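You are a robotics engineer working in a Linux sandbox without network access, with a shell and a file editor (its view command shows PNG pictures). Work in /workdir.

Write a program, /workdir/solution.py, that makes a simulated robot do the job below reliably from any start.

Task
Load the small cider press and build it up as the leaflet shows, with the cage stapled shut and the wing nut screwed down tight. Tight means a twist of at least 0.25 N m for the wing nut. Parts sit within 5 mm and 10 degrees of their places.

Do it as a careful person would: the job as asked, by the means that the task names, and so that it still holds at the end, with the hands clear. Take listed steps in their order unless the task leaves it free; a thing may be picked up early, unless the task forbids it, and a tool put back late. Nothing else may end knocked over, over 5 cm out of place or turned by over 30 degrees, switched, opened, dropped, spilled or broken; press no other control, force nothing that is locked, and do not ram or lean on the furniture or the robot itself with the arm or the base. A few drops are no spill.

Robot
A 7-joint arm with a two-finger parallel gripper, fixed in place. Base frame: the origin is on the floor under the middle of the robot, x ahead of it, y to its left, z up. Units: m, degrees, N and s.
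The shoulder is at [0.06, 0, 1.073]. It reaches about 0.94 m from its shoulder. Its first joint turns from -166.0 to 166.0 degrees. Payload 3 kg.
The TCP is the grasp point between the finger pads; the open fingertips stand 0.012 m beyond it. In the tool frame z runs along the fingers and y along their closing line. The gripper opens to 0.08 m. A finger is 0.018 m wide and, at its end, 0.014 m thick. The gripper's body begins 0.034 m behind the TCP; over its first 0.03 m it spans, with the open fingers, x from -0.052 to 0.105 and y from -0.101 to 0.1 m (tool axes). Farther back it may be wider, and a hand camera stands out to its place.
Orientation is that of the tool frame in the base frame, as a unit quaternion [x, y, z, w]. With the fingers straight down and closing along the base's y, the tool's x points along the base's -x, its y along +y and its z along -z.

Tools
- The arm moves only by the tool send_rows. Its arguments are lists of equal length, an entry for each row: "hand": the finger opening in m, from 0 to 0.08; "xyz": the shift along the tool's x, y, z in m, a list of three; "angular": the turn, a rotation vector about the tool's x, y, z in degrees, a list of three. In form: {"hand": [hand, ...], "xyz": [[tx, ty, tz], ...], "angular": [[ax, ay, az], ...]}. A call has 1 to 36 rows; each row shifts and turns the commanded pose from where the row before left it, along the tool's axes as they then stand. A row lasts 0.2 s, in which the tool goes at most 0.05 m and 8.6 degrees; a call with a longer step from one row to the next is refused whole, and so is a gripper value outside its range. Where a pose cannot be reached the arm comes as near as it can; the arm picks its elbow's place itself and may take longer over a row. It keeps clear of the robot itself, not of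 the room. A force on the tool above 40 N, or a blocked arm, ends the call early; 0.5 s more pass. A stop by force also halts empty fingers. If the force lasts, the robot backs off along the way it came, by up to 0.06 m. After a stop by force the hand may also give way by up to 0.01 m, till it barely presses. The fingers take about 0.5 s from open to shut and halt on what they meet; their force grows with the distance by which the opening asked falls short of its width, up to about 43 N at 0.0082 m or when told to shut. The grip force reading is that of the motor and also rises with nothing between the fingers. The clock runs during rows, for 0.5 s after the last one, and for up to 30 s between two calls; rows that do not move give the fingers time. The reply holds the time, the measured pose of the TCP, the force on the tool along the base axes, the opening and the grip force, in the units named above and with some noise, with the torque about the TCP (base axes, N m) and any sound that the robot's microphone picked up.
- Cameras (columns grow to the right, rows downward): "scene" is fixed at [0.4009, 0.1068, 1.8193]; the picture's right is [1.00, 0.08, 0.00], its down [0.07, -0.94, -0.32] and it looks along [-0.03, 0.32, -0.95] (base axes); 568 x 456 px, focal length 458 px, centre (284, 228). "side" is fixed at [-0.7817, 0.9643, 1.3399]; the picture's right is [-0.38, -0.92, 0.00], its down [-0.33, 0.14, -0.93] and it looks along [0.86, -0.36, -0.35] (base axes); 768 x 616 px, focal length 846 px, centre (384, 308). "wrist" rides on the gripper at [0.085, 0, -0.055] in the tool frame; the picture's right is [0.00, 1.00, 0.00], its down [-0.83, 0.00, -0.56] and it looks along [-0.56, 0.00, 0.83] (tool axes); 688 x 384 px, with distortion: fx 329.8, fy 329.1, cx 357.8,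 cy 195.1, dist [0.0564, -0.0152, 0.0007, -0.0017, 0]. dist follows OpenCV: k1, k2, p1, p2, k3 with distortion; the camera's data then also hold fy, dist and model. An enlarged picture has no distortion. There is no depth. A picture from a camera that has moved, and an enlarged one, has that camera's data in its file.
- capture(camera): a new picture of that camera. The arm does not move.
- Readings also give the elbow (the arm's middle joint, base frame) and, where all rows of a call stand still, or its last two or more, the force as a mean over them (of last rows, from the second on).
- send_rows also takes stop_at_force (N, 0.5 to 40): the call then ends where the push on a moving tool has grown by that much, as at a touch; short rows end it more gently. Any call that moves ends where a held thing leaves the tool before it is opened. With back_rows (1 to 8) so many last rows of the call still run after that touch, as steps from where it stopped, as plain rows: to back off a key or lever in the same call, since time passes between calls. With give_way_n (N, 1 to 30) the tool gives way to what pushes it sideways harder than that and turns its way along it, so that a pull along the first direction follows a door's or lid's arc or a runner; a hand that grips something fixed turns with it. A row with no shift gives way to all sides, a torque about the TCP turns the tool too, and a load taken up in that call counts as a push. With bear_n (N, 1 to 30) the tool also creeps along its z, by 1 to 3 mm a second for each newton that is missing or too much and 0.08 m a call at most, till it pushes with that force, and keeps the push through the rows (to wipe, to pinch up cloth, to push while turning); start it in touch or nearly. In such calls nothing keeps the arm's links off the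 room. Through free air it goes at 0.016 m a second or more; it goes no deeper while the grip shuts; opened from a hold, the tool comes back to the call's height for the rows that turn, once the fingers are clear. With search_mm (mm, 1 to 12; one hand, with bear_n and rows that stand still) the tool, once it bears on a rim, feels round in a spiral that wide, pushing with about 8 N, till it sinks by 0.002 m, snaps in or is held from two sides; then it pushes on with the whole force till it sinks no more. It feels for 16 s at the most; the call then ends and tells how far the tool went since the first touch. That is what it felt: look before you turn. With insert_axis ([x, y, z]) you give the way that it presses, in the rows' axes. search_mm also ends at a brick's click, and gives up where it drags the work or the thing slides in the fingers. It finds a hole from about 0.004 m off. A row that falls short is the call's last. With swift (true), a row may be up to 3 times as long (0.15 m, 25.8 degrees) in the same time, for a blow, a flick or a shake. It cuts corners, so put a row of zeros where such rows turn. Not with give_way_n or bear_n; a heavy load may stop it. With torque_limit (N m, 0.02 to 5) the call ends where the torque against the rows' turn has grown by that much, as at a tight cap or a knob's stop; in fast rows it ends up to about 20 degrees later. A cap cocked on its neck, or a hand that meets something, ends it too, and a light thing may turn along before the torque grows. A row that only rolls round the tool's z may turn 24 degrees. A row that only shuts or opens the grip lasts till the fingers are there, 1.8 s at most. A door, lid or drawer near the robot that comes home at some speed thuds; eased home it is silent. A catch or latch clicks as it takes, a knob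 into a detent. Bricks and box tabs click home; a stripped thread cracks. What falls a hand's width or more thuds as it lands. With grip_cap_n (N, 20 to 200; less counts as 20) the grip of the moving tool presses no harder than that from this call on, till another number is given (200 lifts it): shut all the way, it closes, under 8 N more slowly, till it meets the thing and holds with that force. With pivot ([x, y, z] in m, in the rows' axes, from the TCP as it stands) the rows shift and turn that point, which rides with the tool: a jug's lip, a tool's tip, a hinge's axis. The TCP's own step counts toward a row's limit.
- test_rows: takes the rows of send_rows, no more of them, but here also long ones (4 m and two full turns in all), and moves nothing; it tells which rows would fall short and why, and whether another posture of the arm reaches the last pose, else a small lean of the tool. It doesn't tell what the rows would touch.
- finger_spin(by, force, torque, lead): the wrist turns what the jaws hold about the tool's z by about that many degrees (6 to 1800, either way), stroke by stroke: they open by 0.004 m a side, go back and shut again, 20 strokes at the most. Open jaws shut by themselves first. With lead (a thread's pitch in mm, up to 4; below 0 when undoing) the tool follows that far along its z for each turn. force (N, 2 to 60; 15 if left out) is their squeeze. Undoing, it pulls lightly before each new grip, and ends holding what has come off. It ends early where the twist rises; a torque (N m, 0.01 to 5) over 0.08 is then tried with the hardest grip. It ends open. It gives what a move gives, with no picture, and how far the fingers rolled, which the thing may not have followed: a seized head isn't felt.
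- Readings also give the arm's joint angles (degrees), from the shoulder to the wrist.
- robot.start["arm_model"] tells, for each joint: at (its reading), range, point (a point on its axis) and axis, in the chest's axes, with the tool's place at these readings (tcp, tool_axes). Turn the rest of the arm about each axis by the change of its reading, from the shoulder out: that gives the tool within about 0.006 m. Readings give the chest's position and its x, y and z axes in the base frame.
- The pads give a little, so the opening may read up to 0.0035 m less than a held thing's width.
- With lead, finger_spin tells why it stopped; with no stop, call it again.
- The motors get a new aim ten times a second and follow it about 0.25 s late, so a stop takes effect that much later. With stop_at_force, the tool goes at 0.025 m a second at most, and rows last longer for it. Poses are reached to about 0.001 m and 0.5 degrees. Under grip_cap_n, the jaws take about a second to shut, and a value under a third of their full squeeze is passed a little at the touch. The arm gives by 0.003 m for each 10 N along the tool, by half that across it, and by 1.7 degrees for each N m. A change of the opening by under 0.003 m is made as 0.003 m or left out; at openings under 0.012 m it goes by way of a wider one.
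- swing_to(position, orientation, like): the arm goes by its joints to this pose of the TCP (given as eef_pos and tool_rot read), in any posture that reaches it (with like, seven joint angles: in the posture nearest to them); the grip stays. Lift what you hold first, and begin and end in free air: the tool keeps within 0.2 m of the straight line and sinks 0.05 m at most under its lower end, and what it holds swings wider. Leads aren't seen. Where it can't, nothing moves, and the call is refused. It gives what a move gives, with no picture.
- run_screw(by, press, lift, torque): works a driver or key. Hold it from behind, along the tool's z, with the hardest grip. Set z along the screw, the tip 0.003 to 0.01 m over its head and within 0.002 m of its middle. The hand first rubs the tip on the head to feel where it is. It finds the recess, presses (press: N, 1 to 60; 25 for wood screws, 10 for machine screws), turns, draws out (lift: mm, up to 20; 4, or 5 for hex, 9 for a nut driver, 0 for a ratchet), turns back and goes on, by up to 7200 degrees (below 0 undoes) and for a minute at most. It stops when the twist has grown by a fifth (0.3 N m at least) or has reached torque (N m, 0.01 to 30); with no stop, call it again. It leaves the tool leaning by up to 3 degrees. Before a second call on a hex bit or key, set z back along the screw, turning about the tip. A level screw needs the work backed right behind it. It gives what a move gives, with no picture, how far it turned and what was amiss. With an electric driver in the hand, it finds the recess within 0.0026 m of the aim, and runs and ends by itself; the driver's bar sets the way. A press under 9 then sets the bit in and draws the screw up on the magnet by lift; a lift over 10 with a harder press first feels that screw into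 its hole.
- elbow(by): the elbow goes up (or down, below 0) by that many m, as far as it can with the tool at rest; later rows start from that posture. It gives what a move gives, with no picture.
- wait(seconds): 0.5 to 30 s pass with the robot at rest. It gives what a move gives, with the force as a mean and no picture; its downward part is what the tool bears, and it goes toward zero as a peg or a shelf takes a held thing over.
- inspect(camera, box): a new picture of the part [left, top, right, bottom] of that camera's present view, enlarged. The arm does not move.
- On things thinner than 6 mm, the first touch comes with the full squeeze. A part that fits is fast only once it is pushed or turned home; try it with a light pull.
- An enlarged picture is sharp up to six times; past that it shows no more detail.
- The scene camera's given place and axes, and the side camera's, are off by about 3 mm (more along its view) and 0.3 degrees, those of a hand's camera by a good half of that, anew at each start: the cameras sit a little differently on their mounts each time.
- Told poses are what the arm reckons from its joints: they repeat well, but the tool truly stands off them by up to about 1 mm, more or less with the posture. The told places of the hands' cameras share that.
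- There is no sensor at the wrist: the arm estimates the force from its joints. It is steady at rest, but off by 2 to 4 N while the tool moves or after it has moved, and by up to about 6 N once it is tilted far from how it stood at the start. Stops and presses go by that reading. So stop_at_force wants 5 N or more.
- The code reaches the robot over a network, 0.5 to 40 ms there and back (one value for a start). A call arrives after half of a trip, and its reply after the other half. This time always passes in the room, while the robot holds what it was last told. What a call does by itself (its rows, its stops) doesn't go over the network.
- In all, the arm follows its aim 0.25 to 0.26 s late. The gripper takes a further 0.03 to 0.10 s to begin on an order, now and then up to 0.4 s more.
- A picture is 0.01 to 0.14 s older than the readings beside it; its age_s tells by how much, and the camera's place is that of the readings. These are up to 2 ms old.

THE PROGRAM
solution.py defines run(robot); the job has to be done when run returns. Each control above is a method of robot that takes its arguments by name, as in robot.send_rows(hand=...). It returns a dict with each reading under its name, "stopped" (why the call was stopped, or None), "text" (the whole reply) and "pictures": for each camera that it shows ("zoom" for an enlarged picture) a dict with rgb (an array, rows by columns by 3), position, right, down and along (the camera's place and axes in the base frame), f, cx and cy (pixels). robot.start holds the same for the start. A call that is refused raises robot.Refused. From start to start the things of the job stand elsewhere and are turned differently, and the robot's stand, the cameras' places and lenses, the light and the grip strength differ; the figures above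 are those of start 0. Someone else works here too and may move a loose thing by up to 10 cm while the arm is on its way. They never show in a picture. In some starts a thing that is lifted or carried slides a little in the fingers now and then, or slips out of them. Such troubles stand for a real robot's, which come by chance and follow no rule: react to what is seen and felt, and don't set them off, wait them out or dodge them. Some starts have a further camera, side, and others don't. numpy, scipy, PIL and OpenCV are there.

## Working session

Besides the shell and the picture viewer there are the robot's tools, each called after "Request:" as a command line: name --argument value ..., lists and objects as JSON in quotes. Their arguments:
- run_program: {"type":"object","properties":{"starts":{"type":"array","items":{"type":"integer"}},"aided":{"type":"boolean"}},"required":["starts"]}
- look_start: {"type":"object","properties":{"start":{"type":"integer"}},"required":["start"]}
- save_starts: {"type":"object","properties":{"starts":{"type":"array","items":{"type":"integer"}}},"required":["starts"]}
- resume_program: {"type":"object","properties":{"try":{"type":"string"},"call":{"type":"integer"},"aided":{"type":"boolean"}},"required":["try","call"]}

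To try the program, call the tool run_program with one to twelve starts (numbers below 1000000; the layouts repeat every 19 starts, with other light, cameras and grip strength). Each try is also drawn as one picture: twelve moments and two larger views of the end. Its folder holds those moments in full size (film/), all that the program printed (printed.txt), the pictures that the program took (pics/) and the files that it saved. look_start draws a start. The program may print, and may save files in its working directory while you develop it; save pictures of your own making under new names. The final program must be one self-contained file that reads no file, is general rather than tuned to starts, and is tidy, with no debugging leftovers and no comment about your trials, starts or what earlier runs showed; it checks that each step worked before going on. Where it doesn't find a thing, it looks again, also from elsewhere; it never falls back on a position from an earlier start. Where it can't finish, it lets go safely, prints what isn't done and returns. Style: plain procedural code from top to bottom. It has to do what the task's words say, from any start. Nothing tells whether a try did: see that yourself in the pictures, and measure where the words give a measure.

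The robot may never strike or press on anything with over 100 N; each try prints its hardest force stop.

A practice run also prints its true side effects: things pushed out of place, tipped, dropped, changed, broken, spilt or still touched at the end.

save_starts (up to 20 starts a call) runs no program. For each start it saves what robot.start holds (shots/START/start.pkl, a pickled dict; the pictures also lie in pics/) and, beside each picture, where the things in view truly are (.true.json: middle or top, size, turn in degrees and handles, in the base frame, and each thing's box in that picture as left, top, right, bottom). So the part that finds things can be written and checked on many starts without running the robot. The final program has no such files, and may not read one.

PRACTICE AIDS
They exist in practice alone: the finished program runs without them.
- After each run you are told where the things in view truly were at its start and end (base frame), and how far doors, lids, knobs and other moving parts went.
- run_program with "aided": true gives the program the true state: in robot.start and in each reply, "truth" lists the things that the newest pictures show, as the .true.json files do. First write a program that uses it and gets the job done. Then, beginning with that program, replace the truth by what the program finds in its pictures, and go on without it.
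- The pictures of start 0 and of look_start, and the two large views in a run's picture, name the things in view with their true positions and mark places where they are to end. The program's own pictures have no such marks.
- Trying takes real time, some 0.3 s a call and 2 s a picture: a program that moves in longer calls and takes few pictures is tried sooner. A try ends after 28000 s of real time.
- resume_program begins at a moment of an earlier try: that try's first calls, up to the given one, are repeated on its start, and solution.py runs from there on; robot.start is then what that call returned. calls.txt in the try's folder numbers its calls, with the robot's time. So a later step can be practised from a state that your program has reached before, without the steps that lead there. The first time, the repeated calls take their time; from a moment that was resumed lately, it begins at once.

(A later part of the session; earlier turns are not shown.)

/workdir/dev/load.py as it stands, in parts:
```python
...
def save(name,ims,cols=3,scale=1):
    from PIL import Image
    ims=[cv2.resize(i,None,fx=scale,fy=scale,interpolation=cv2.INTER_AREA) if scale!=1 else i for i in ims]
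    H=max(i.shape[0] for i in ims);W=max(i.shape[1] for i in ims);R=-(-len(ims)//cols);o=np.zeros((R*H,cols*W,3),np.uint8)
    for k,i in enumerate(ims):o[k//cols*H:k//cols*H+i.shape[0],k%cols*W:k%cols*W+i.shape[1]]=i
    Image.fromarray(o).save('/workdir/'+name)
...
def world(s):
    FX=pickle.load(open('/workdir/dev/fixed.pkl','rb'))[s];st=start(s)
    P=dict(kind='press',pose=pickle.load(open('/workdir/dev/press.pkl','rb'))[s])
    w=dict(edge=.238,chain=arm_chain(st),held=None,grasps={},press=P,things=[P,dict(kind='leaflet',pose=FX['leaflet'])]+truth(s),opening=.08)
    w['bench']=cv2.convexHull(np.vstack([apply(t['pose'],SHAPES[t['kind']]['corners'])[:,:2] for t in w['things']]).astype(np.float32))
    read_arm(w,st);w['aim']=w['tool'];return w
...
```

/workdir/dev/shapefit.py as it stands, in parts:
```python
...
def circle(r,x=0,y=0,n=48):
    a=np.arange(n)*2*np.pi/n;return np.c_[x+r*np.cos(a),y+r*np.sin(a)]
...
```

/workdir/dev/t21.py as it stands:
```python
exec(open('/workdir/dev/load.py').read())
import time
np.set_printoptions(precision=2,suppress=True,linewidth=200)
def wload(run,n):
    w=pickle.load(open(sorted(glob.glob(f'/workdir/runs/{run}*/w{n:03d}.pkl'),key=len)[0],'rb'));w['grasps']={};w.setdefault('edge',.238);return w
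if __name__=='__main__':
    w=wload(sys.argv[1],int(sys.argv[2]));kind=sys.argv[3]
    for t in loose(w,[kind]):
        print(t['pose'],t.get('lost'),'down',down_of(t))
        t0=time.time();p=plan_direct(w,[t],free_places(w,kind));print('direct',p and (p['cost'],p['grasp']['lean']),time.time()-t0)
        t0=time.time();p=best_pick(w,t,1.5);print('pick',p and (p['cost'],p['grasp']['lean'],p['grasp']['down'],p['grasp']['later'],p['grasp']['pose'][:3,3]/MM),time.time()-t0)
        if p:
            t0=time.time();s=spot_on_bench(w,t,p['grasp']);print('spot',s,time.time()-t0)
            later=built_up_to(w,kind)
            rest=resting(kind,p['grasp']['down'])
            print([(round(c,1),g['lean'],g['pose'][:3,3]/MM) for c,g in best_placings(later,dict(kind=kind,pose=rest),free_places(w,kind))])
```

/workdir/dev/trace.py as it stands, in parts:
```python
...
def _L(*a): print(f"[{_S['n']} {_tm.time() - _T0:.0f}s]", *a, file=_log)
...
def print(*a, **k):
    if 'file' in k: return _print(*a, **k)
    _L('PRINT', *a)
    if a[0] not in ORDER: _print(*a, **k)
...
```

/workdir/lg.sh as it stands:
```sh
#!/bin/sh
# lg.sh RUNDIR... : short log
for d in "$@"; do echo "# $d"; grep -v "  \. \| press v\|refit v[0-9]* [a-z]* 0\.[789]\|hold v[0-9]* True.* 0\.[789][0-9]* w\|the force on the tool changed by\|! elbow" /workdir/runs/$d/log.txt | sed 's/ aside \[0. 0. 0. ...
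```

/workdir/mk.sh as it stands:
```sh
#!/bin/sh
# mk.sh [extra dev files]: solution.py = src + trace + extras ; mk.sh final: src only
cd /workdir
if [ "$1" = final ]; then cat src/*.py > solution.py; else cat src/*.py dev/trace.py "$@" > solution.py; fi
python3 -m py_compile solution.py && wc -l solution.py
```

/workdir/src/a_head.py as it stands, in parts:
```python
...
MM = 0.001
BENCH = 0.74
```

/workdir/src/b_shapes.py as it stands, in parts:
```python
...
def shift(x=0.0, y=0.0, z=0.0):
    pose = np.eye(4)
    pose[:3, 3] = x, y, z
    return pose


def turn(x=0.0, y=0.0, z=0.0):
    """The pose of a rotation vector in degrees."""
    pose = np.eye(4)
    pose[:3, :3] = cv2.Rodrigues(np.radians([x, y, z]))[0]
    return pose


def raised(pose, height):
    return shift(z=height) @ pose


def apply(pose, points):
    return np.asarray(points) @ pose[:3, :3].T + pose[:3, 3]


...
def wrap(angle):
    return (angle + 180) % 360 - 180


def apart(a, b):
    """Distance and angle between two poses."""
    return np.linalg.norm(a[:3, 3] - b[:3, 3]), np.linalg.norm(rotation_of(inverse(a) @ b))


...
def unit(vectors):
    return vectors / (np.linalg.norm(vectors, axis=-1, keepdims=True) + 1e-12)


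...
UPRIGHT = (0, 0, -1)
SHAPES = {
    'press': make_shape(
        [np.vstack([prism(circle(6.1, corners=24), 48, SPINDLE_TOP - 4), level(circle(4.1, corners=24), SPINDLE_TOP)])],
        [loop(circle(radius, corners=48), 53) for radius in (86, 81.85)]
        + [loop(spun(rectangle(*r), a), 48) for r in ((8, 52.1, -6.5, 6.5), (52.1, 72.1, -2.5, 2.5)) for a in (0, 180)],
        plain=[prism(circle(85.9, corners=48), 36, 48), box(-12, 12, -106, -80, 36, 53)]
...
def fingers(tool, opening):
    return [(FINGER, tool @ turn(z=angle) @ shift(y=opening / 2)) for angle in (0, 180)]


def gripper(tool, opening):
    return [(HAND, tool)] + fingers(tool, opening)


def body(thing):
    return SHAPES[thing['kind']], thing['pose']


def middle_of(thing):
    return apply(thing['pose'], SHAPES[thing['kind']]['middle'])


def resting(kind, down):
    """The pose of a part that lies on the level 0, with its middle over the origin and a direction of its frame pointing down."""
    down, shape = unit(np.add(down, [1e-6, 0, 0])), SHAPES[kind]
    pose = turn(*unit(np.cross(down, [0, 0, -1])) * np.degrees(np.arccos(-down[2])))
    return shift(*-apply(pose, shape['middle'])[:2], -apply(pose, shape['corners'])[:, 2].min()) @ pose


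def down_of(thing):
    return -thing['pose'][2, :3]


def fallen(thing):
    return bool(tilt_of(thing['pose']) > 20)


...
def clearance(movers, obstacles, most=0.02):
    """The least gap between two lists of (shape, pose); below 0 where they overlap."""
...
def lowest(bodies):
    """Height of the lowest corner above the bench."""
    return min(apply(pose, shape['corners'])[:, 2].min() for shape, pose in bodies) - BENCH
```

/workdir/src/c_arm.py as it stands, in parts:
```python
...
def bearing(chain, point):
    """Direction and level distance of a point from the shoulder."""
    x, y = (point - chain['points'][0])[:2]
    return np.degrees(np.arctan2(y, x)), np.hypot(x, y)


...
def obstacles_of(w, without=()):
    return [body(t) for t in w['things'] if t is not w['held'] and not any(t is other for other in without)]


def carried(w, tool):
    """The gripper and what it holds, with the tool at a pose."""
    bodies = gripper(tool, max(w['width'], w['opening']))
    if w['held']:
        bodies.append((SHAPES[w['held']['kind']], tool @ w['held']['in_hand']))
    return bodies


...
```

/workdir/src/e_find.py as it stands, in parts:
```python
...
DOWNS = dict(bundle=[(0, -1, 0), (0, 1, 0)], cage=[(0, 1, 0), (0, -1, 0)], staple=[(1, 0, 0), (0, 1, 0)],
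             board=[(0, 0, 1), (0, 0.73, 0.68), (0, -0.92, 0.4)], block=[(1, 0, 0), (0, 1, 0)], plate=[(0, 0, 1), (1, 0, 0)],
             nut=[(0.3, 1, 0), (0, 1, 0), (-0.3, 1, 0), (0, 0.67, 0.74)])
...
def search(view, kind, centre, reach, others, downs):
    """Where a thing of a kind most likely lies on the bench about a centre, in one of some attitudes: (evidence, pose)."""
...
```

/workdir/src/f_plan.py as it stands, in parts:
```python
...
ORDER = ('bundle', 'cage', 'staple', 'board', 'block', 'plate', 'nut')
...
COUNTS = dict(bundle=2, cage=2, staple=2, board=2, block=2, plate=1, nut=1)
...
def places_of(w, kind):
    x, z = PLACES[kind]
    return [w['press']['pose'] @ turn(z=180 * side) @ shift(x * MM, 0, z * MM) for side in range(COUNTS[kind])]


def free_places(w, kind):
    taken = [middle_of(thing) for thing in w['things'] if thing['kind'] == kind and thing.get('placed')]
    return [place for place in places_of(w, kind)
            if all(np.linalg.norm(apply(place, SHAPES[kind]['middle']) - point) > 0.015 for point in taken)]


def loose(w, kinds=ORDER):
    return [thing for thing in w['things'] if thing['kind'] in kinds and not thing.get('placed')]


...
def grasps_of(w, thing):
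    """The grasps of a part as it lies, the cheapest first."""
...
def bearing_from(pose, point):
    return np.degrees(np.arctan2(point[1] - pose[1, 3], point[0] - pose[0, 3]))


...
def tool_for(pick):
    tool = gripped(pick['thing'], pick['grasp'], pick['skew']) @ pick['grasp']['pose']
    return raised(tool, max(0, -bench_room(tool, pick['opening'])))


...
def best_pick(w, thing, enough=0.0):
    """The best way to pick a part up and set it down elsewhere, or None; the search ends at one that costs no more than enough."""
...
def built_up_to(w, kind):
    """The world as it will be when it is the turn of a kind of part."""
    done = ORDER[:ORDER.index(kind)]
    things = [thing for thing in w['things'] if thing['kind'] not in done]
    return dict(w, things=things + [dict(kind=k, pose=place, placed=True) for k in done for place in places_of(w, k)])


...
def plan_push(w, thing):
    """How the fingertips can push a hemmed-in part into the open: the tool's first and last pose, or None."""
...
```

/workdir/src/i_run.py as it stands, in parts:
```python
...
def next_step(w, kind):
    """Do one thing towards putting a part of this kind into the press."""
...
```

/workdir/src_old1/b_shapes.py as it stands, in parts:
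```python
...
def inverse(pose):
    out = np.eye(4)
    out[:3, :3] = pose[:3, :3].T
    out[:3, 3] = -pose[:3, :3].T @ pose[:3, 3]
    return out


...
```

```bash
cd /workdir && cat > dev/x_slip.py <<'E'


# ---- development: let parts fall on the way, at a random row
_slip = dict(rng=None, armed=False)
_SLIP_P, _SLIP_KINDS = globals().get('SLIP_P', 0.5), globals().get('SLIP_KINDS', ORDER)
_travel0, _send0, _pick0 = travel, send, pick_up
def pick_up(w, pick):
    if _slip['rng'] is None: _slip['rng'] = np.random.default_rng(int(abs(w['mount_error']['wrist'][0, 3]) * 1e9))
    ok = _pick0(w, pick); t = pick['thing']
    _slip['armed'] = ok and not t.get('tried') and t['kind'] in _SLIP_KINDS and _slip['rng'].random() < _SLIP_P
    if ok: t['tried'] = True
    return ok
def travel(w, goal):
    _slip['in'] = True
    try: return _travel0(w, goal)
    finally: _slip['in'] = False
def send(w, poses, opening=None, **k):
    if not (_slip['armed'] and _slip.get('in') and w['held'] and len(poses) > 4): return _send0(w, poses, opening, **k)
    _slip['armed'] = False; n = int(_slip['rng'].integers(1, len(poses) - 1)); t = w['held']
    if not _send0(w, poses[:n], opening, **k): return False
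    m = apply(w['tool'] @ t['in_hand'], SHAPES[t['kind']]['middle'])
    _L('LAB drop', t['kind'], 'row', n, 'of', len(poses), 'from press %.0f' % (np.linalg.norm((m - w['press']['pose'][:3, 3])[:2]) / MM), 'height %.0f' % (lowest(carried(w, w['tool'])[3:]) / MM))
    _send0(w, poses[n:n + 1] * 2, min(.08, w['width'] + .014)); _send0(w, [w['aim']], 0)
    w['stopped'] = 'the held thing left the tool' if w['width'] < .004 else None
    return not w['stopped'] and _send0(w, poses[n + 1:], opening, **k)
def screw_down(w, nut):
    nut['placed'] = True; _L('LAB nut on spindle')
E
./mk.sh dev/x_slip.py
```

```text
2170 solution.py
```

Request:
run_program --starts '[19,20,21,22]' --aided true

```text
start 19: the program ran to its end; ended at 1590 s after 728 calls; force stops 0; side effects: tp board0 was dropped, not set down; picture: runs/049_start19/film.png
truly, at the start (base frame, m): pulp bundle middle [0.225, 0.496, 0.771], turned 134.0 degrees; cage half middle [0.272, 0.8, 0.786], turned 117.0 degrees; cage staple middle [0.041, 0.727, 0.767], turned -15.0 degrees; half-moon board middle [0.25, 0.625, 0.758], turned -130.0 degrees; press block middle [0.144, 0.688, 0.75], turned 43.0 degrees; pulp bundle middle [0.568, 0.146, 0.771], turned -121.0 degrees; cage half middle [0.497, 0.56, 0.786], turned 47.0 degrees; cage staple middle [0.056, 0.781, 0.767], turned -15.0 degrees; half-moon board middle [0.5, 0.422, 0.758], turned -133.0 degrees; press block middle [0.463, 0.234, 0.75], turned 111.0 degrees; pressure plate middle [0.649, 0.433, 0.75], turned 67.0 degrees; wing nut middle [0.601, 0.273, 0.755], turned -73.0 degrees
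truly, at the end (base frame, m): pulp bundle middle [0.332, 0.545, 0.815], turned 135.0 degrees; cage half middle [0.33, 0.541, 0.83], turned 135.0 degrees; cage staple middle [0.407, 0.512, 0.871], turned -42.0 degrees; half-moon board middle [0.333, 0.544, 0.864], turned 135.0 degrees; press block middle [0.144, 0.688, 0.75], turned 43.0 degrees; pulp bundle middle [0.375, 0.588, 0.815], turned -46.0 degrees; cage half middle [0.377, 0.591, 0.83], turned -45.0 degrees; cage staple middle [0.3, 0.619, 0.871], turned 139.0 degrees; half-moon board middle [0.381, 0.583, 0.864], turned -61.0 degrees; press block middle [0.463, 0.234, 0.75], turned 111.0 degrees; pressure plate middle [0.649, 0.433, 0.75], turned 67.0 degrees; wing nut middle [0.601, 0.273, 0.755], turned -73.0 degrees; staple block middle [0.049, 0.754, 0.753], turned -15.0 degrees
Not done: not found: board. Still to be fitted: board, block, plate, nut.

start 20: the program ran to its end; ended at 792 s after 440 calls; force stops 0; side effects: none; picture: runs/049_start20/film.png
truly, at the start (base frame, m): pulp bundle middle [0.225, 0.404, 0.771], turned -103.0 degrees; cage half middle [0.422, 0.578, 0.786], turned -115.0 degrees; cage staple middle [0.242, 0.671, 0.767], turned -34.0 degrees; half-moon board middle [0.19, 0.557, 0.758], turned 147.0 degrees; press block middle [0.024, 0.582, 0.75], turned -25.0 degrees; pulp bundle middle [0.622, 0.013, 0.771], turned 94.0 degrees; cage half middle [0.638, 0.357, 0.786], turned 105.0 degrees; cage staple middle [0.273, 0.717, 0.767], turned -34.0 degrees; half-moon board middle [0.383, 0.268, 0.758], turned 79.0 degrees; press block middle [0.818, 0.197, 0.75], turned 74.0 degrees; pressure plate middle [0.438, 0.121, 0.75], turned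 20.0 degrees; wing nut middle [0.546, 0.167, 0.755], turned 75.0 degrees
truly, at the end (base frame, m): pulp bundle middle [0.447, 0.448, 0.815], turned -45.0 degrees; cage half middle [0.448, 0.449, 0.83], turned -45.0 degrees; cage staple middle [0.37, 0.478, 0.871], turned -46.0 degrees; half-moon board middle [0.401, 0.403, 0.864], turned 135.0 degrees; press block middle [0.418, 0.396, 0.891], turned -55.0 degrees; pulp bundle middle [0.402, 0.403, 0.815], turned 135.0 degrees; cage half middle [0.399, 0.4, 0.83], turned 135.0 degrees; cage staple middle [0.477, 0.371, 0.871], turned 133.0 degrees; half-moon board middle [0.447, 0.448, 0.864], turned -44.0 degrees; press block middle [0.411, 0.44, 0.888], turned 133.0 degrees; pressure plate middle [0.438, 0.121, 0.75], turned 20.0 degrees; wing nut middle [0.546, 0.167, 0.755], turned 75.0 degrees; staple block middle [0.257, 0.694, 0.753], turned -34.0 degrees
Not done: not found: block. Still to be fitted: block, plate, nut.

start 21: the program ran to its end; ended at 488 s after 291 calls; force stops 0; side effects: none; picture: runs/049_start21/film.png
truly, at the start (base frame, m): pulp bundle middle [0.92, 0.022, 0.771], turned -30.0 degrees; cage half middle [0.729, -0.381, 0.786], turned -39.0 degrees; cage staple middle [0.847, -0.078, 0.767], turned -136.0 degrees; half-moon board middle [0.691, -0.155, 0.758], turned -2.0 degrees; press block middle [0.755, -0.026, 0.75], turned 40.0 degrees; pulp bundle middle [0.338, -0.57, 0.771], turned 134.0 degrees; cage half middle [0.565, -0.533, 0.786], turned -31.0 degrees; cage staple middle [0.886, -0.118, 0.767], turned -136.0 degrees; half-moon board middle [0.414, -0.446, 0.758], turned -4.0 degrees; press block middle [0.428, -0.205, 0.75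], turned 117.0 degrees; pressure plate middle [0.207, -0.603, 0.75], turned 154.0 degrees; wing nut middle [0.395, -0.317, 0.755], turned -174.0 degrees
truly, at the end (base frame, m): pulp bundle middle [0.587, -0.375, 0.815], turned -135.0 degrees; cage half middle [0.59, -0.378, 0.83], turned -135.0 degrees; cage staple middle [0.618, -0.299, 0.871], turned -135.0 degrees; half-moon board middle [0.543, -0.332, 0.864], turned 45.0 degrees; press block middle [0.755, -0.026, 0.75], turned 40.0 degrees; pulp bundle middle [0.543, -0.332, 0.815], turned 45.0 degrees; cage half middle [0.54, -0.328, 0.83], turned 46.0 degrees; cage staple middle [0.512, -0.407, 0.871], turned -135.0 degrees; half-moon board middle [0.786, -0.451, 0.753], turned -25.0 degrees; press block middle [0.428, -0.205, 0.75], turned 117.0 degrees; pressure plate middle [0.207, -0.603, 0.75], turned 154.0 degrees; wing nut middle [0.395, -0.317, 0.755], turned -174.0 degrees; leaflet middle [0.79, -0.643, 0.873], turned -134.0 degrees; staple block middle [0.866, -0.098, 0.753], turned -136.0 degrees
Not done: no board can be reached. Still to be fitted: board, block, plate, nut.

start 22: the program ran to its end; ended at 276 s after 151 calls; force stops 0; side effects: none; picture: runs/049_start22/film.png
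truly, at the start (base frame, m): pulp bundle middle [0.399, 0.218, 0.771], turned -14.0 degrees; cage half middle [0.47, 0.591, 0.786], turned 173.0 degrees; cage staple middle [0.22, 0.505, 0.767], turned -32.0 degrees; half-moon board middle [0.355, 0.74, 0.758], turned -59.0 degrees; press block middle [0.116, 0.565, 0.75], turned 39.0 degrees; pulp bundle middle [0.607, 0.145, 0.771], turned -115.0 degrees; cage half middle [0.762, 0.279, 0.786], turned -123.0 degrees; cage staple middle [0.25, 0.552, 0.767], turned -32.0 degrees; half-moon board middle [0.627, 0.447, 0.758], turned -2.0 degrees; press block middle [0.57, 0.274, 0.75], turned -169.0 degrees; pressure plate middle [0.795, 0.136, 0.75], turned 83.0 degrees; wing nut middle [0.66, 0.049, 0.755], turned -6.0 degrees; staple block middle [0.235, 0.529, 0.753], turned -32.0 degrees
truly, at the end (base frame, m): pulp bundle middle [0.482, 0.41, 0.815], turned -44.0 degrees; cage half middle [0.474, 0.614, 0.786], turned -179.0 degrees; cage staple middle [0.22, 0.505, 0.767], turned -32.0 degrees; half-moon board middle [0.355, 0.74, 0.758], turned -59.0 degrees; press block middle [0.116, 0.565, 0.75], turned 39.0 degrees; pulp bundle middle [0.431, 0.514, 0.763], turned 15.0 degrees; cage half middle [0.762, 0.279, 0.786], turned -123.0 degrees; cage staple middle [0.25, 0.552, 0.767], turned -32.0 degrees; half-moon board middle [0.627, 0.447, 0.758], turned -2.0 degrees; press block middle [0.57, 0.274, 0.75], turned -169.0 degrees; pressure plate middle [0.795, 0.136, 0.75], turned 83.0 degrees; wing nut middle [0.66, 0.049, 0.755], turned -6.0 degrees; staple block middle [0.235, 0.529, 0.753], turned -32.0 degrees; leaflet middle [0.752, 0.599, 0.873], turned -44.0 degrees
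Not done: no bundle can be reached. Still to be fitted: bundle, cage, staple, board, block, plate, nut.
```

```bash
cd /workdir && for s in 19 20 21 22; do W=130 ./lg.sh 049_start$s | grep "^#\|LAB\|found v[0-9]* \[(\|bench\|Not done\|  ! \|False" | cut -c1-130; done
```

```text
# 049_start19
63 LAB drop bundle row 34 of 39 from press 38 height 108
73 found v14 [('bundle', [0.383, 0.591, 0.815], -54, np.False_)]
80 found v16 [('bundle', [0.381, 0.592, 0.815], -52, np.False_)]
87 found v18 [('bundle', [0.383, 0.594, 0.815], -38, np.False_)]
129 LAB drop cage row 19 of 21 from press 59 height 68
182 == bench [0.59 0.58]
257   ! send_rows {} ['heard: thud', 'stopped in row 11: the held thing left the tool']
261 found v54 [('staple', [0.264, 0.732, 0.745], -127, None)]
274 == bench [0.21 0.74]
275 LAB drop staple row 3 of 8 from press 229 height 33
284 found v58 [('staple', [0.22, 0.752, 0.745], -162, None)]
321 LAB drop board row 15 of 21 from press 41 height 185
355 found v71 [('board', [0.384, 0.585, 0.864], -53, np.False_)]
365   ! send_rows {} ['stopped in row 7: the held thing left the tool']
370 found v74 [('board', [0.248, 0.624, 0.758], -150, None)]
382 LAB drop board row 12 of 18 from press 124 height 207
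383   ! send_rows {} ['heard: thud']
388 found v78 [('board', [0.117, 0.52, 0.76], 146, None)]
410 == bench [0.49 0.39]
411   ! send_rows {} ['stopped in row 13: the held thing left the tool']
427 found v84 [('board', [0.364, 0.394, 0.76], 128, None)]
438 == bench [0.49 0.39]
464 found v89 [('board', [0.466, 0.378, 0.758], 108, None)]
476 LAB drop board row 9 of 16 from press 132 height 189
477   ! send_rows {} ['heard: thud']
482 found v93 [('board', [0.225, 0.366, 0.76], 42, None)]
493 == bench [0.39 0.35]
494 LAB drop board row 3 of 10 from press 227 height 46
501 found v97 [('board', [0.271, 0.348, 0.758], 45, None)]
509 found v99 [('board', [0.353, 0.31, 0.76], 43, None)]
520 == bench [0.42 0.31]
521 LAB drop board row 3 of 8 from press 256 height 25
528 found v103 [('board', [0.389, 0.303, 0.76], 46, None)]
541 == bench [0.42 0.35]
542 LAB drop board row 1 of 8 from press 260 height 30
549 found v107 [('board', [0.393, 0.305, 0.76], 43, None)]
558 == bench [0.42 0.31]
575 found v112 [('board', [0.396, 0.335, 0.758], 46, None)]
587 LAB drop board row 10 of 21 from press 156 height 133
588   ! send_rows {} ['heard: thud']
593 found v116 [('board', [0.289, 0.43, 0.758], 120, None)]
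605 LAB drop board row 1 of 13 from press 159 height 46
612 found v120 [('board', [0.313, 0.43, 0.758], 108, None)]
726 Not done: not found: board. Still to be fitted: board, block, plate, nut.
# 049_start20
132 LAB drop staple row 12 of 24 from press 135 height 136
133   ! send_rows {} ['heard: thud']
141 found v28 [('staple', [0.544, 0.502, 0.745], 34, None)]
176 found v34 [('staple', [0.554, 0.535, 0.745], 25, None)]
194 found v35 [('staple', [0.501, 0.592, 0.745], 56, None)]
206 found v36 [('staple', [0.438, 0.597, 0.745], -123, None)]
234 staple False [-9.7  0.6 -0. ] -37.8
241 found v43 [('holder', [0.257, 0.694, 0.753], 146, None)]
243 found v44 [('staple', [0.477, 0.373, 0.871], -47, np.True_)]
274 LAB drop board row 24 of 35 from press 209 height 151
275   ! send_rows {} ['heard: thud']
282 found v53 [('board', [0.605, 0.436, 0.758], -126, None)]
294 LAB drop board row 18 of 20 from press 35 height 164
300 found v57 [('board', [0.447, 0.448, 0.864], -44, np.True_)]
334 LAB drop block row 26 of 31 from press 19 height 196
342 found v67 [('block', [0.444, 0.415, 0.888], -52, np.False_)]
438 Not done: not found: block. Still to be fitted: block, plate, nut.
# 049_start21
57 LAB drop bundle row 15 of 36 from press 153 height 88
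58   ! send_rows {} ['heard: thud']
66 found v13 [('bundle', [0.683, -0.279, 0.771], -99, None)]
124 == bench [ 0.75 -0.23]
167 LAB drop staple row 16 of 27 from press 126 height 143
168   ! send_rows {} ['heard: thud']
173 found v37 [('staple', [0.424, -0.258, 0.745], 118, None)]
204 == bench [ 0.32 -0.53]
272 LAB drop board row 16 of 22 from press 107 height 198
273   ! send_rows {} ['heard: thud']
280 found v62 [('board', [0.785, -0.451, 0.753], -25, None)]
283 found v63 [('board', [0.785, -0.451, 0.753], -25, None)]
286 found v64 [('board', [0.786, -0.451, 0.753], -25, None)]
289 found v65 [('board', [0.785, -0.451, 0.753], -25, None)]
289 Not done: no board can be reached. Still to be fitted: board, block, plate, nut.
# 049_start22
42 LAB drop bundle row 2 of 18 from press 153 height 51
49 found v8 [('bundle', [0.439, 0.238, 0.771], -18, None)]
68 LAB drop bundle row 19 of 25 from press 124 height 133
74 found v14 [('bundle', [0.505, 0.523, 0.763], 26, None)]
95 found v20 [('bundle', [0.505, 0.523, 0.763], -154, None)]
107 found v21 [('bundle', [0.469, 0.522, 0.763], -150, None)]
110 found v22 [('bundle', [0.47, 0.522, 0.763], -150, None)]
122 found v23 [('bundle', [0.432, 0.518, 0.763], -156, None)]
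134 found v24 [('bundle', [0.469, 0.522, 0.763], -164, None)]
146 found v25 [('bundle', [0.432, 0.513, 0.763], 15, None)]
149 found v26 [('bundle', [0.432, 0.514, 0.763], 15, None)]
149 Not done: no bundle can be reached. Still to be fitted: bundle, cage, staple, board, block, plate, nut.
```

```bash
cd /workdir && export OMP_NUM_THREADS=1 OPENBLAS_NUM_THREADS=1 && W=170 ./lg.sh 049_start19 | sed -n '/^612/,$p' | grep -v "found v[0-9]* \[\]" | head -20; cat > dev/t36.py <<'E'
exec(open('/workdir/dev/load.py').read())
import re,os
for f in sorted(glob.glob('/workdir/runs/0[2-9]*_start*/log.txt')):
    L=open(f).read().split('\n');pick=None;rows=0
    for i,l in enumerate(L):
        if '== pick' in l: pick=l.split()[4]
        if 'left the tool' in l and '!' in l:
            n=int(l[1:].split()[0]);p=os.path.dirname(f)+'/fail%03d.pkl'%n;msg='lift'
            if os.path.exists(p):
                w,a=pickle.load(open(p,'rb'));t=w['held'];m=apply(w['tool']@t['in_hand'],SHAPES[t['kind']]['middle'])
                msg='from press %.0f height %.0f to go %.0f'%(np.linalg.norm((m-w['press']['pose'][:3,3])[:2])/MM,lowest([(SHAPES[t['kind']],w['tool']@t['in_hand'])])/MM,apart(a[0],w['tool'])[0]/MM)
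            print(f.split('/')[3],n,pick,re.search(r'row \d+',l).group(),L[i+1].split('err')[0].split('.')[-1],msg)
E
python3 dev/t36.py
```

```text
612 found v120 [('board', [0.313, 0.43, 0.758], 108, None)]
612 == pick board [0.313, 0.43, 0.758] at [-19.  25.  32.] lean -38 cost 4.0 aside [-2.82 -9.59 -0.  ]
631 board down -0.2
635 board True [-2.5 -0.3 -0. ] 0.0
635 == look round ['board']
638 refit v126 board 0.5 [-0.4 -0.2  0. ] [-0.   0.  -0.3]
640 refit v127 board 0.52 [-6.7  0.9  0. ] [ 0.  -0.   7.3]
642 refit v128 board 0.53 [-0.6 -0.1  0. ] [-0.   0.  -1.5]
667 refit v130 board 0 [0. 0. 0.] [-0.  0. -0.]
669 refit v131 board 0 [0. 0. 0.] [-0.  0. -0.]
671 refit v132 board 0.53 [-0.7  0.7  0. ] [ 0.  -0.   1.9]
673 refit v133 board 0 [0. 0. 0.] [-0.  0. -0.]
675 refit v134 board 0 [0. 0. 0.] [-0.  0. -0.]
677 refit v135 board 0 [0. 0. 0.] [-0.  0. -0.]
679 refit v136 board 0 [0. 0. 0.] [-0.  0. -0.]
683 refit v137 board 0 [0. 0. 0.] [-0.  0. -0.]
685 refit v138 board 0 [0. 0. 0.] [-0.  0. -0.]
710 refit v140 board 0.46 [-0.2  0.6  0. ] [-0.   0.  -1.4]
712 refit v141 board 0 [0. 0. 0.] [-0.  0. -0.]
714 refit v142 board 0 [0. 0. 0.] [-0.  0. -0.]
022_start1 26 bundle row 4  31 rows  from press 359 height 59 to go 348
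022_start1 209 block row 17  28 rows  from press 73 height 239 to go 126
023_start6 181 board row 7  7 rows  lift
023_start8 367 nut row 16  22 rows  from press 97 height 215 to go 98
027_start19 259 block row 4  22 rows  from press 285 height 76 to go 287
027_start29 170 staple row 4  23 rows  from press 304 height 71 to go 380
028_start29 348 block row 10  19 rows  from press 130 height 187 to go 122
032_start24 75 cage row 4  18 rows  from press 150 height 105 to go 149
035_start39 277 nut row 10  17 rows  from press 135 height 214 to go 135
035_start49 264 block row 6  25 rows  from press 172 height 129 to go 214
035_start53 67 bundle row 7  7 rows  lift
035_start53 85 bundle row 5  24 rows  from press 147 height 116 to go 135
035_start55 292 plate row 3  17 rows  from press 247 height 90 to go 277
035_start55 311 plate row 12  17 rows  from press 91 height 227 to go 92
044_start53 126 staple row 27  28 rows  from press 107 height 140 to go 31
044_start53 140 staple row 7  29 rows  from press 238 height 80 to go 318
044_start55 85 cage row 9  26 rows  from press 185 height 73 to go 210
049_start19 257 staple row 11  14 rows  from press 133 height 135 to go 57
049_start19 365 board row 7  7 rows  lift
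049_start19 411 board row 13  13 rows  from press 202 height 22 to go 87
```

```bash
cd /workdir && export OMP_NUM_THREADS=1 OPENBLAS_NUM_THREADS=1 && ls runs/049_start22/w*.pkl runs/049_start21/w2[6-9]*.pkl runs/049_start20/w1[3-9]*.pkl | xargs -n1 basename | tr '\n' ' '; cat > dev/t37.py <<'E'
exec(open('/workdir/dev/t21.py').read().split("if __name__")[0])
def plan_picture(w,extra=(),size=480,span=.9):
    P=w['press']['pose'];im=np.full((size,size,3),255,np.uint8)
    px=lambda p:((apply(inverse(P),p)[:,:2]*[1,-1]/span+.5)*size).astype(np.int32)
    for (shape,pose),col in [(b,(90,90,90)) for b in obstacles_of(w)]+list(extra):
        for s in shape['solids']: cv2.polylines(im,[cv2.convexHull(px(apply(pose,s)))],True,col,1)
    a=px(np.array([w['chain']['points'][0]]))[0];cv2.circle(im,tuple(a),int(.8/span*size),(0,160,0),1)
    cv2.line(im,(0,int((.5+w['edge']/span)*size)),(size,int((.5+w['edge']/span)*size)),(0,0,255),1)
    return im
if __name__=='__main__':
  ims=[]
  for arg in sys.argv[1:]:
    run,n,kind=arg.split(':');w=wload(run,int(n));extra=[]
    for t in loose(w,[kind]):
        if fallen(t):
            p=best_pick(w,t,1.5);q=plan_push(w,t);print(arg,down_of(t),'r',bearing(w['chain'],middle_of(t))[1],'pick',p and p['cost'],'push',q is not None,len(grasps_of(w,t)))
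            extra+=[(body(t),(255,0,0))]+[(b,(0,0,255)) for T in (q or []) for b in fingers(T,0)]+([(b,(0,160,160)) for b in gripper(tool_for(p),p['opening'])] if p else [])
    ims.append(plan_picture(w,extra))
  save('a.png',ims,3)
E
W=130 ./lg.sh 049_start22 | grep "==" | tail -9
```

```text
w135.pkl w141.pkl w170.pkl w187.pkl w275.pkl w280.pkl w283.pkl w286.pkl w032.pkl w045.pkl w049.pkl w056.pkl w071.pkl w074.pkl w092.pkl w103.pkl w107.pkl w118.pkl w130.pkl w142.pkl w146.pkl 71 == look round ['bundle']
74 == pick bundle [0.439, 0.238, 0.771] at [19. 30. 56.] lean -17 cost 1.8
92 == look round ['bundle']
103 == look round ['bundle']
107 == look round ['bundle']
118 == look round ['bundle']
130 == look round ['bundle']
142 == look round ['bundle']
146 == look round ['bundle']
```

```bash
cd /workdir && export OMP_NUM_THREADS=1 OPENBLAS_NUM_THREADS=1 && python3 dev/t37.py 049_start22:92:bundle 049_start22:118:bundle 049_start22:130:bundle 049_start21:280:board 049_start20:170:staple 049_start20:187:staple; sed -n '/^\[95 /,/^\[107 /p' runs/049_start22/log.txt | cut -c1-150
```

```text
049_start22:92:bundle [ 0.  1. -0.] r 0.6863105880799025 pick None push False 116
049_start22:118:bundle [-0.  1.  0.] r 0.6633747759591425 pick None push True 116
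049_start22:130:bundle [-0.  1.  0.] r 0.6372405028411108 pick None push True 116
049_start21:280:board [0.   0.73 0.68] r 0.8538351691197078 pick None push False 6
049_start20:170:staple [ 1. -0. -0.] r 0.69754860808525 pick None push True 18
049_start20:187:staple [ 1. -0. -0.] r 0.7278372625124163 pick None push True 18
[95 190s] refit v20 cage 0.77 [  2.5 -24.1   0. ] [-0.   0.   7.1]
[95 192s] found v20 [('bundle', [0.505, 0.523, 0.763], -154, None)]
[96 201s]   . 6 rows err [ 0.9 -0.2  0.1] 0.2 z 105.1 F [ 0.   0.2 -0.3] M [-0.15 -0.09 -0.12] w 0.0495 q [ 45  52  -1  73   1  55 -46]
[97 203s]   . 1 rows err [ 2.4 -1.1  0.2] 0.4 z 105.2 F [-0.32 -0.54 -0.94] M [-0.09 -0.09 -0.17] w 0.0 q [ 45  52  -1  73   1  55 -46]
[98 206s]   . 15 rows err [ 2.6 -1.1  0.1] 0.4 z 15.1 F [ 2.  -1.  -0.2] M [-0.04  0.26  0.  ] w 0.0 q [ 46  62  -2  69   3  49 -47]
[99 208s]   . 10 rows err [ 1.8 -0.3  0.8] 0.4 z 15.8 F [ 0.9  0.5 -0.9] M [ 0.    0.05 -0.08] w 0.0 q [ 48  55  -2  81   2  43 -44]
[100 209s]   . 1 rows err [ 1.8 -0.8 -0.6] 0.5 z 14.4 F [ 1.1 -0.1  0.2] M [-0.15  0.2  -0.07] w 0.0 q [ 48  56  -2  80   2  44 -44]
[101 211s]   . 5 rows err [ 2.1 -0.8  0.1] 0.4 z 40.1 F [ 1.2 -1.   1.1] M [ 0.03  0.12 -0.25] w 0.0 q [ 48  53  -2  82   2  45 -44]
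[102 212s]   . 4 rows err [ 1.7 -1.3 -0.3] 0.5 z 104.7 F [ 1.  -0.2 -2. ] M [ 0.03  0.18 -0.04] w 0.0 q [ 48  46  -1  84   1  50 -44]
[103 212s]   . 1 rows err [ 1.8 -1.2 -0.2] 0.5 z 104.8 F [ 0.91 -0.32 -1.24] M [ 0.03  0.17 -0.05] w 0.03 q [ 48  46  -1  84   1  50 -44]
[103 212s] == look round ['bundle'] t 177.1
[104 213s]   . 5 rows err [ 1.6 -1.2 -0.2] 0.5 z 129.8 F [ 1.  -0.3 -0.9] M [-0.12  0.29 -0.26] w 0.03 q [ 48  44  -1  84   1  52 -44]
[105 214s]   . 2 rows err [ 1.5 -1.  -0.6] 0.5 z 159.4 F [ 0.8 -0.1 -0.6] M [-0.07  0.1  -0.13] w 0.03 q [ 47  41  -1  84   1  55 -44]
[106 216s]   . 6 rows err [ 1.1 -0.6 -0.5] 0.7 z 230.7 F [ 1.5 -0.5 -0.8] M [ 0.02  0.12 -0.15] w 0.03 q [ 57  34 -10  83   5  79  -2]
[107 216s] refit v21 cage 0.79 [-0.4  0.1  0. ] [-0.   0.  -0.1]
```

View /workdir/a.png

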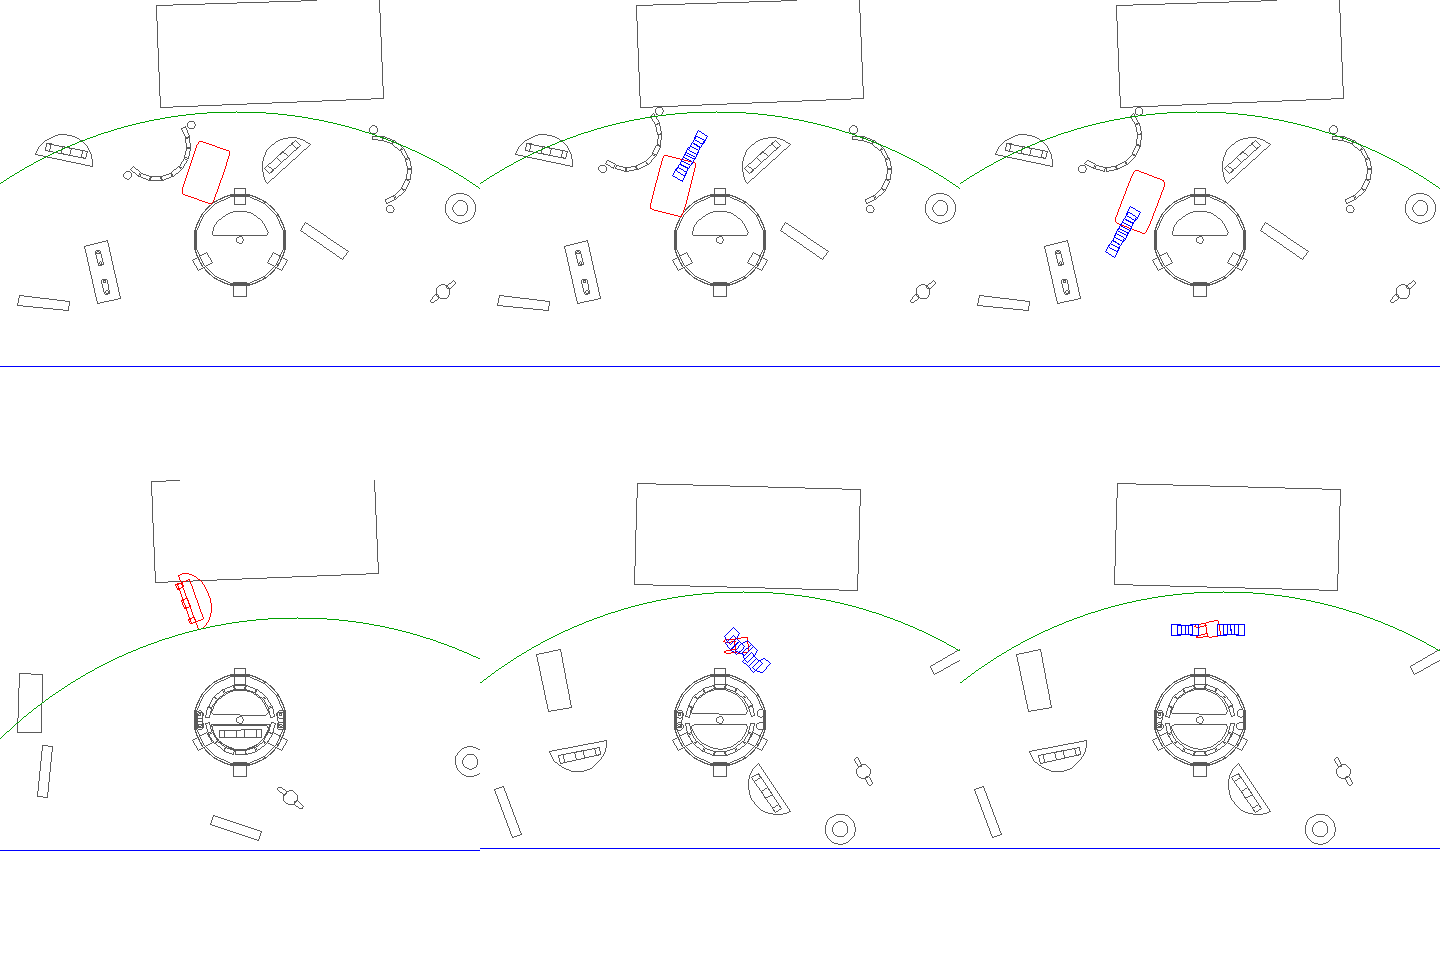

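```bash
cd /workdir && nproc && cat > dev/t38.py <<'E'
exec(open('/workdir/dev/t37.py').read().split("if __name__=='__main__':\n  ims")[0])
from multiprocessing import Pool
def case(n):
    rng=np.random.default_rng(n);w=world(n%19);kind=rng.choice([k for k in ORDER for _ in range(COUNTS[k])])
    w=built_up_to(w,kind);w.update(doubts=0,dropped=True);ts=loose(w,[kind]);i=rng.integers(len(ts));t=ts[i]
    if len(ts)>1: ts[1-i].update(pose=places_of(w,kind)[rng.integers(2)],placed=True)
    P=w['press']['pose'];a=middle_of(t)[:2];goal=apply(free_places(w,kind)[0],SHAPES[kind]['middle'])
    first=bearing_from(P,a);last=first if kind in('plate','nut') else bearing_from(P,goal);r0=np.linalg.norm(a-P[:2,3]);sh=SHAPES[kind]
    down=UPRIGHT if kind!='staple' and rng.random()<.35 else DOWNS[kind][rng.integers(len(DOWNS[kind]))]
    while True:
        u=rng.random()**.8;p=P[:2,3]+(r0+u*(.1-r0))*turn(z=first+u*u*wrap(last-first))[:2,0]+rng.normal(0,.01+u*dict(bundle=.035,cage=.025).get(kind,.06),2)
        t['pose']=shift(*p,BENCH)@turn(z=rng.uniform(0,360))@resting(kind,down)
        if np.linalg.norm(p-P[:2,3])>.1 and clearance([(sh,raised(t['pose'],.001))],obstacles_of(w,[t]))>0 and apply(inverse(P),[*p,0])[1]>-.22:break
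    return w,t,rng
LOG=[]
def shift_part(w,pick,spot=None):
    t=pick['thing'];g=pick['grasp']
    if spot is None: t.update(pose=free_places(w,t['kind'])[0],placed=True);LOG.append('in');return
    t['moves']=t.get('moves',0)+1;LOG.append('mv'+('' if t is w['it'] else ':'+t['kind']))
    t['pose']=spot@inverse(g['release'])@g['settled']
    if t['kind']=='bundle' and t['pose'][2,2]<-.9: t['pose']=t['pose']@shift(z=.062)@turn(y=180)
    t['pose']=raised(t['pose'],-lowest([body(t)]))
def travel(w,g): return True
def move(w,poses,*a,**k): w['aim']=poses[-1];return True
def rise(*a): return True
def set_fingers(*a,**k): pass
_plan=plan_push
def plan_push(w,t):
    p=_plan(w,t)
    if p is not None:
        d=(p[1]-p[0])[:3,3];d=d-.006*unit(d);c=shift(*middle_of(t));LOG.append('push%d'%(np.linalg.norm(d)*100+.5))
        for k in range(30):
            s=1-k/29;q=shift(*d+s*w['rng'].normal(0,.1*np.linalg.norm(d),3)*[1,1,0])@c@turn(z=s*w['rng'].normal(0,25))@inverse(c)@t['pose']
            if clearance([(SHAPES[t['kind']],raised(q,.001))],obstacles_of(w,[t]))>0:break
        t['pose']=q
    return p
def one(n):
    w,t,rng=case(n);w.update(it=t,rng=rng);LOG.clear();t0=time.time();d=down_of(t).round(1);m=apply(inverse(w['press']['pose']),middle_of(t));r=bearing(w['chain'],middle_of(t))[1];first=t['pose']
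    try:
        for _ in range(14):
            if t.get('placed'):break
            next_step(w,t['kind'])
    except RuntimeError as e: LOG.append('ERR')
    except Exception as e:
        import traceback;LOG.append('CRASH '+traceback.format_exc()[-300:])
    ok=bool(t.get('placed'))
    if not ok: save('mc/%d.png'%n,[cv2.putText(plan_picture(w,[((SHAPES[t['kind']],first),(255,170,0)),(body(t),(255,0,0))],360),str(n),(5,20),0,.6,(0,0,0),1)],1)
    return ok,len(LOG),'%d %s %s at %s r %.2f %s %.0fs'%(n,t['kind'],d,(m[:2]*1000).round(),r,' '.join(LOG),time.time()-t0)
if __name__=='__main__':
    import os;os.makedirs('/workdir/mc',exist_ok=True)
    ns=range(*map(int,sys.argv[1].split(':'))) if ':' in sys.argv[1] else list(map(int,sys.argv[1:]))
    R=Pool(os.cpu_count()).map(one,ns,1)
    print('ok',sum(r[0] for r in R),'of',len(R),'steps',np.bincount([r[1] for r in R if r[0]]))
    for r in R:
        if not r[0] or r[1]>5 or len(R)<30: print('ok  ' if r[0] else 'FAIL',r[2])
    bad=[n for n,r in zip(ns,R) if not r[0]][:16]
    if bad: save('a.png',[cv2.imread('/workdir/mc/%d.png'%n)[...,::-1] for n in bad],4)
E
export OMP_NUM_THREADS=1 OPENBLAS_NUM_THREADS=1; time python3 dev/t38.py 0:120
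```

```text
2
ok 113 of 120 steps [ 0 45 55 10  2  0  0  1]
FAIL 13 plate [ 1. -0. -0.] at [100.  16.] r 0.57 ERR 19s
FAIL 35 bundle [ 0. -1. -0.] at [ 26. 152.] r 0.81 ERR 9s
FAIL 65 cage [ 0. -1. -0.] at [-103.  159.] r 0.81 ERR 20s
FAIL 68 staple [ 0.  1. -0.] at [-29. 217.] r 0.83 ERR 18s
FAIL 93 nut [0.  0.7 0.7] at [106. 109.] r 0.77 push4 ERR 59s
ok   110 board [0.  0.7 0.7] at [118.  36.] r 0.55 push8 push8 push4 push8 mv mv in 33s
FAIL 112 cage [ 0. -1. -0.] at [-156.  112.] r 0.78 push4 push4 ERR 18s
FAIL 116 cage [ 0. -1. -0.] at [-81. 148.] r 0.78 ERR 10s
real	4m50.256s
user	9m30.384s
sys	0m0.351s
```

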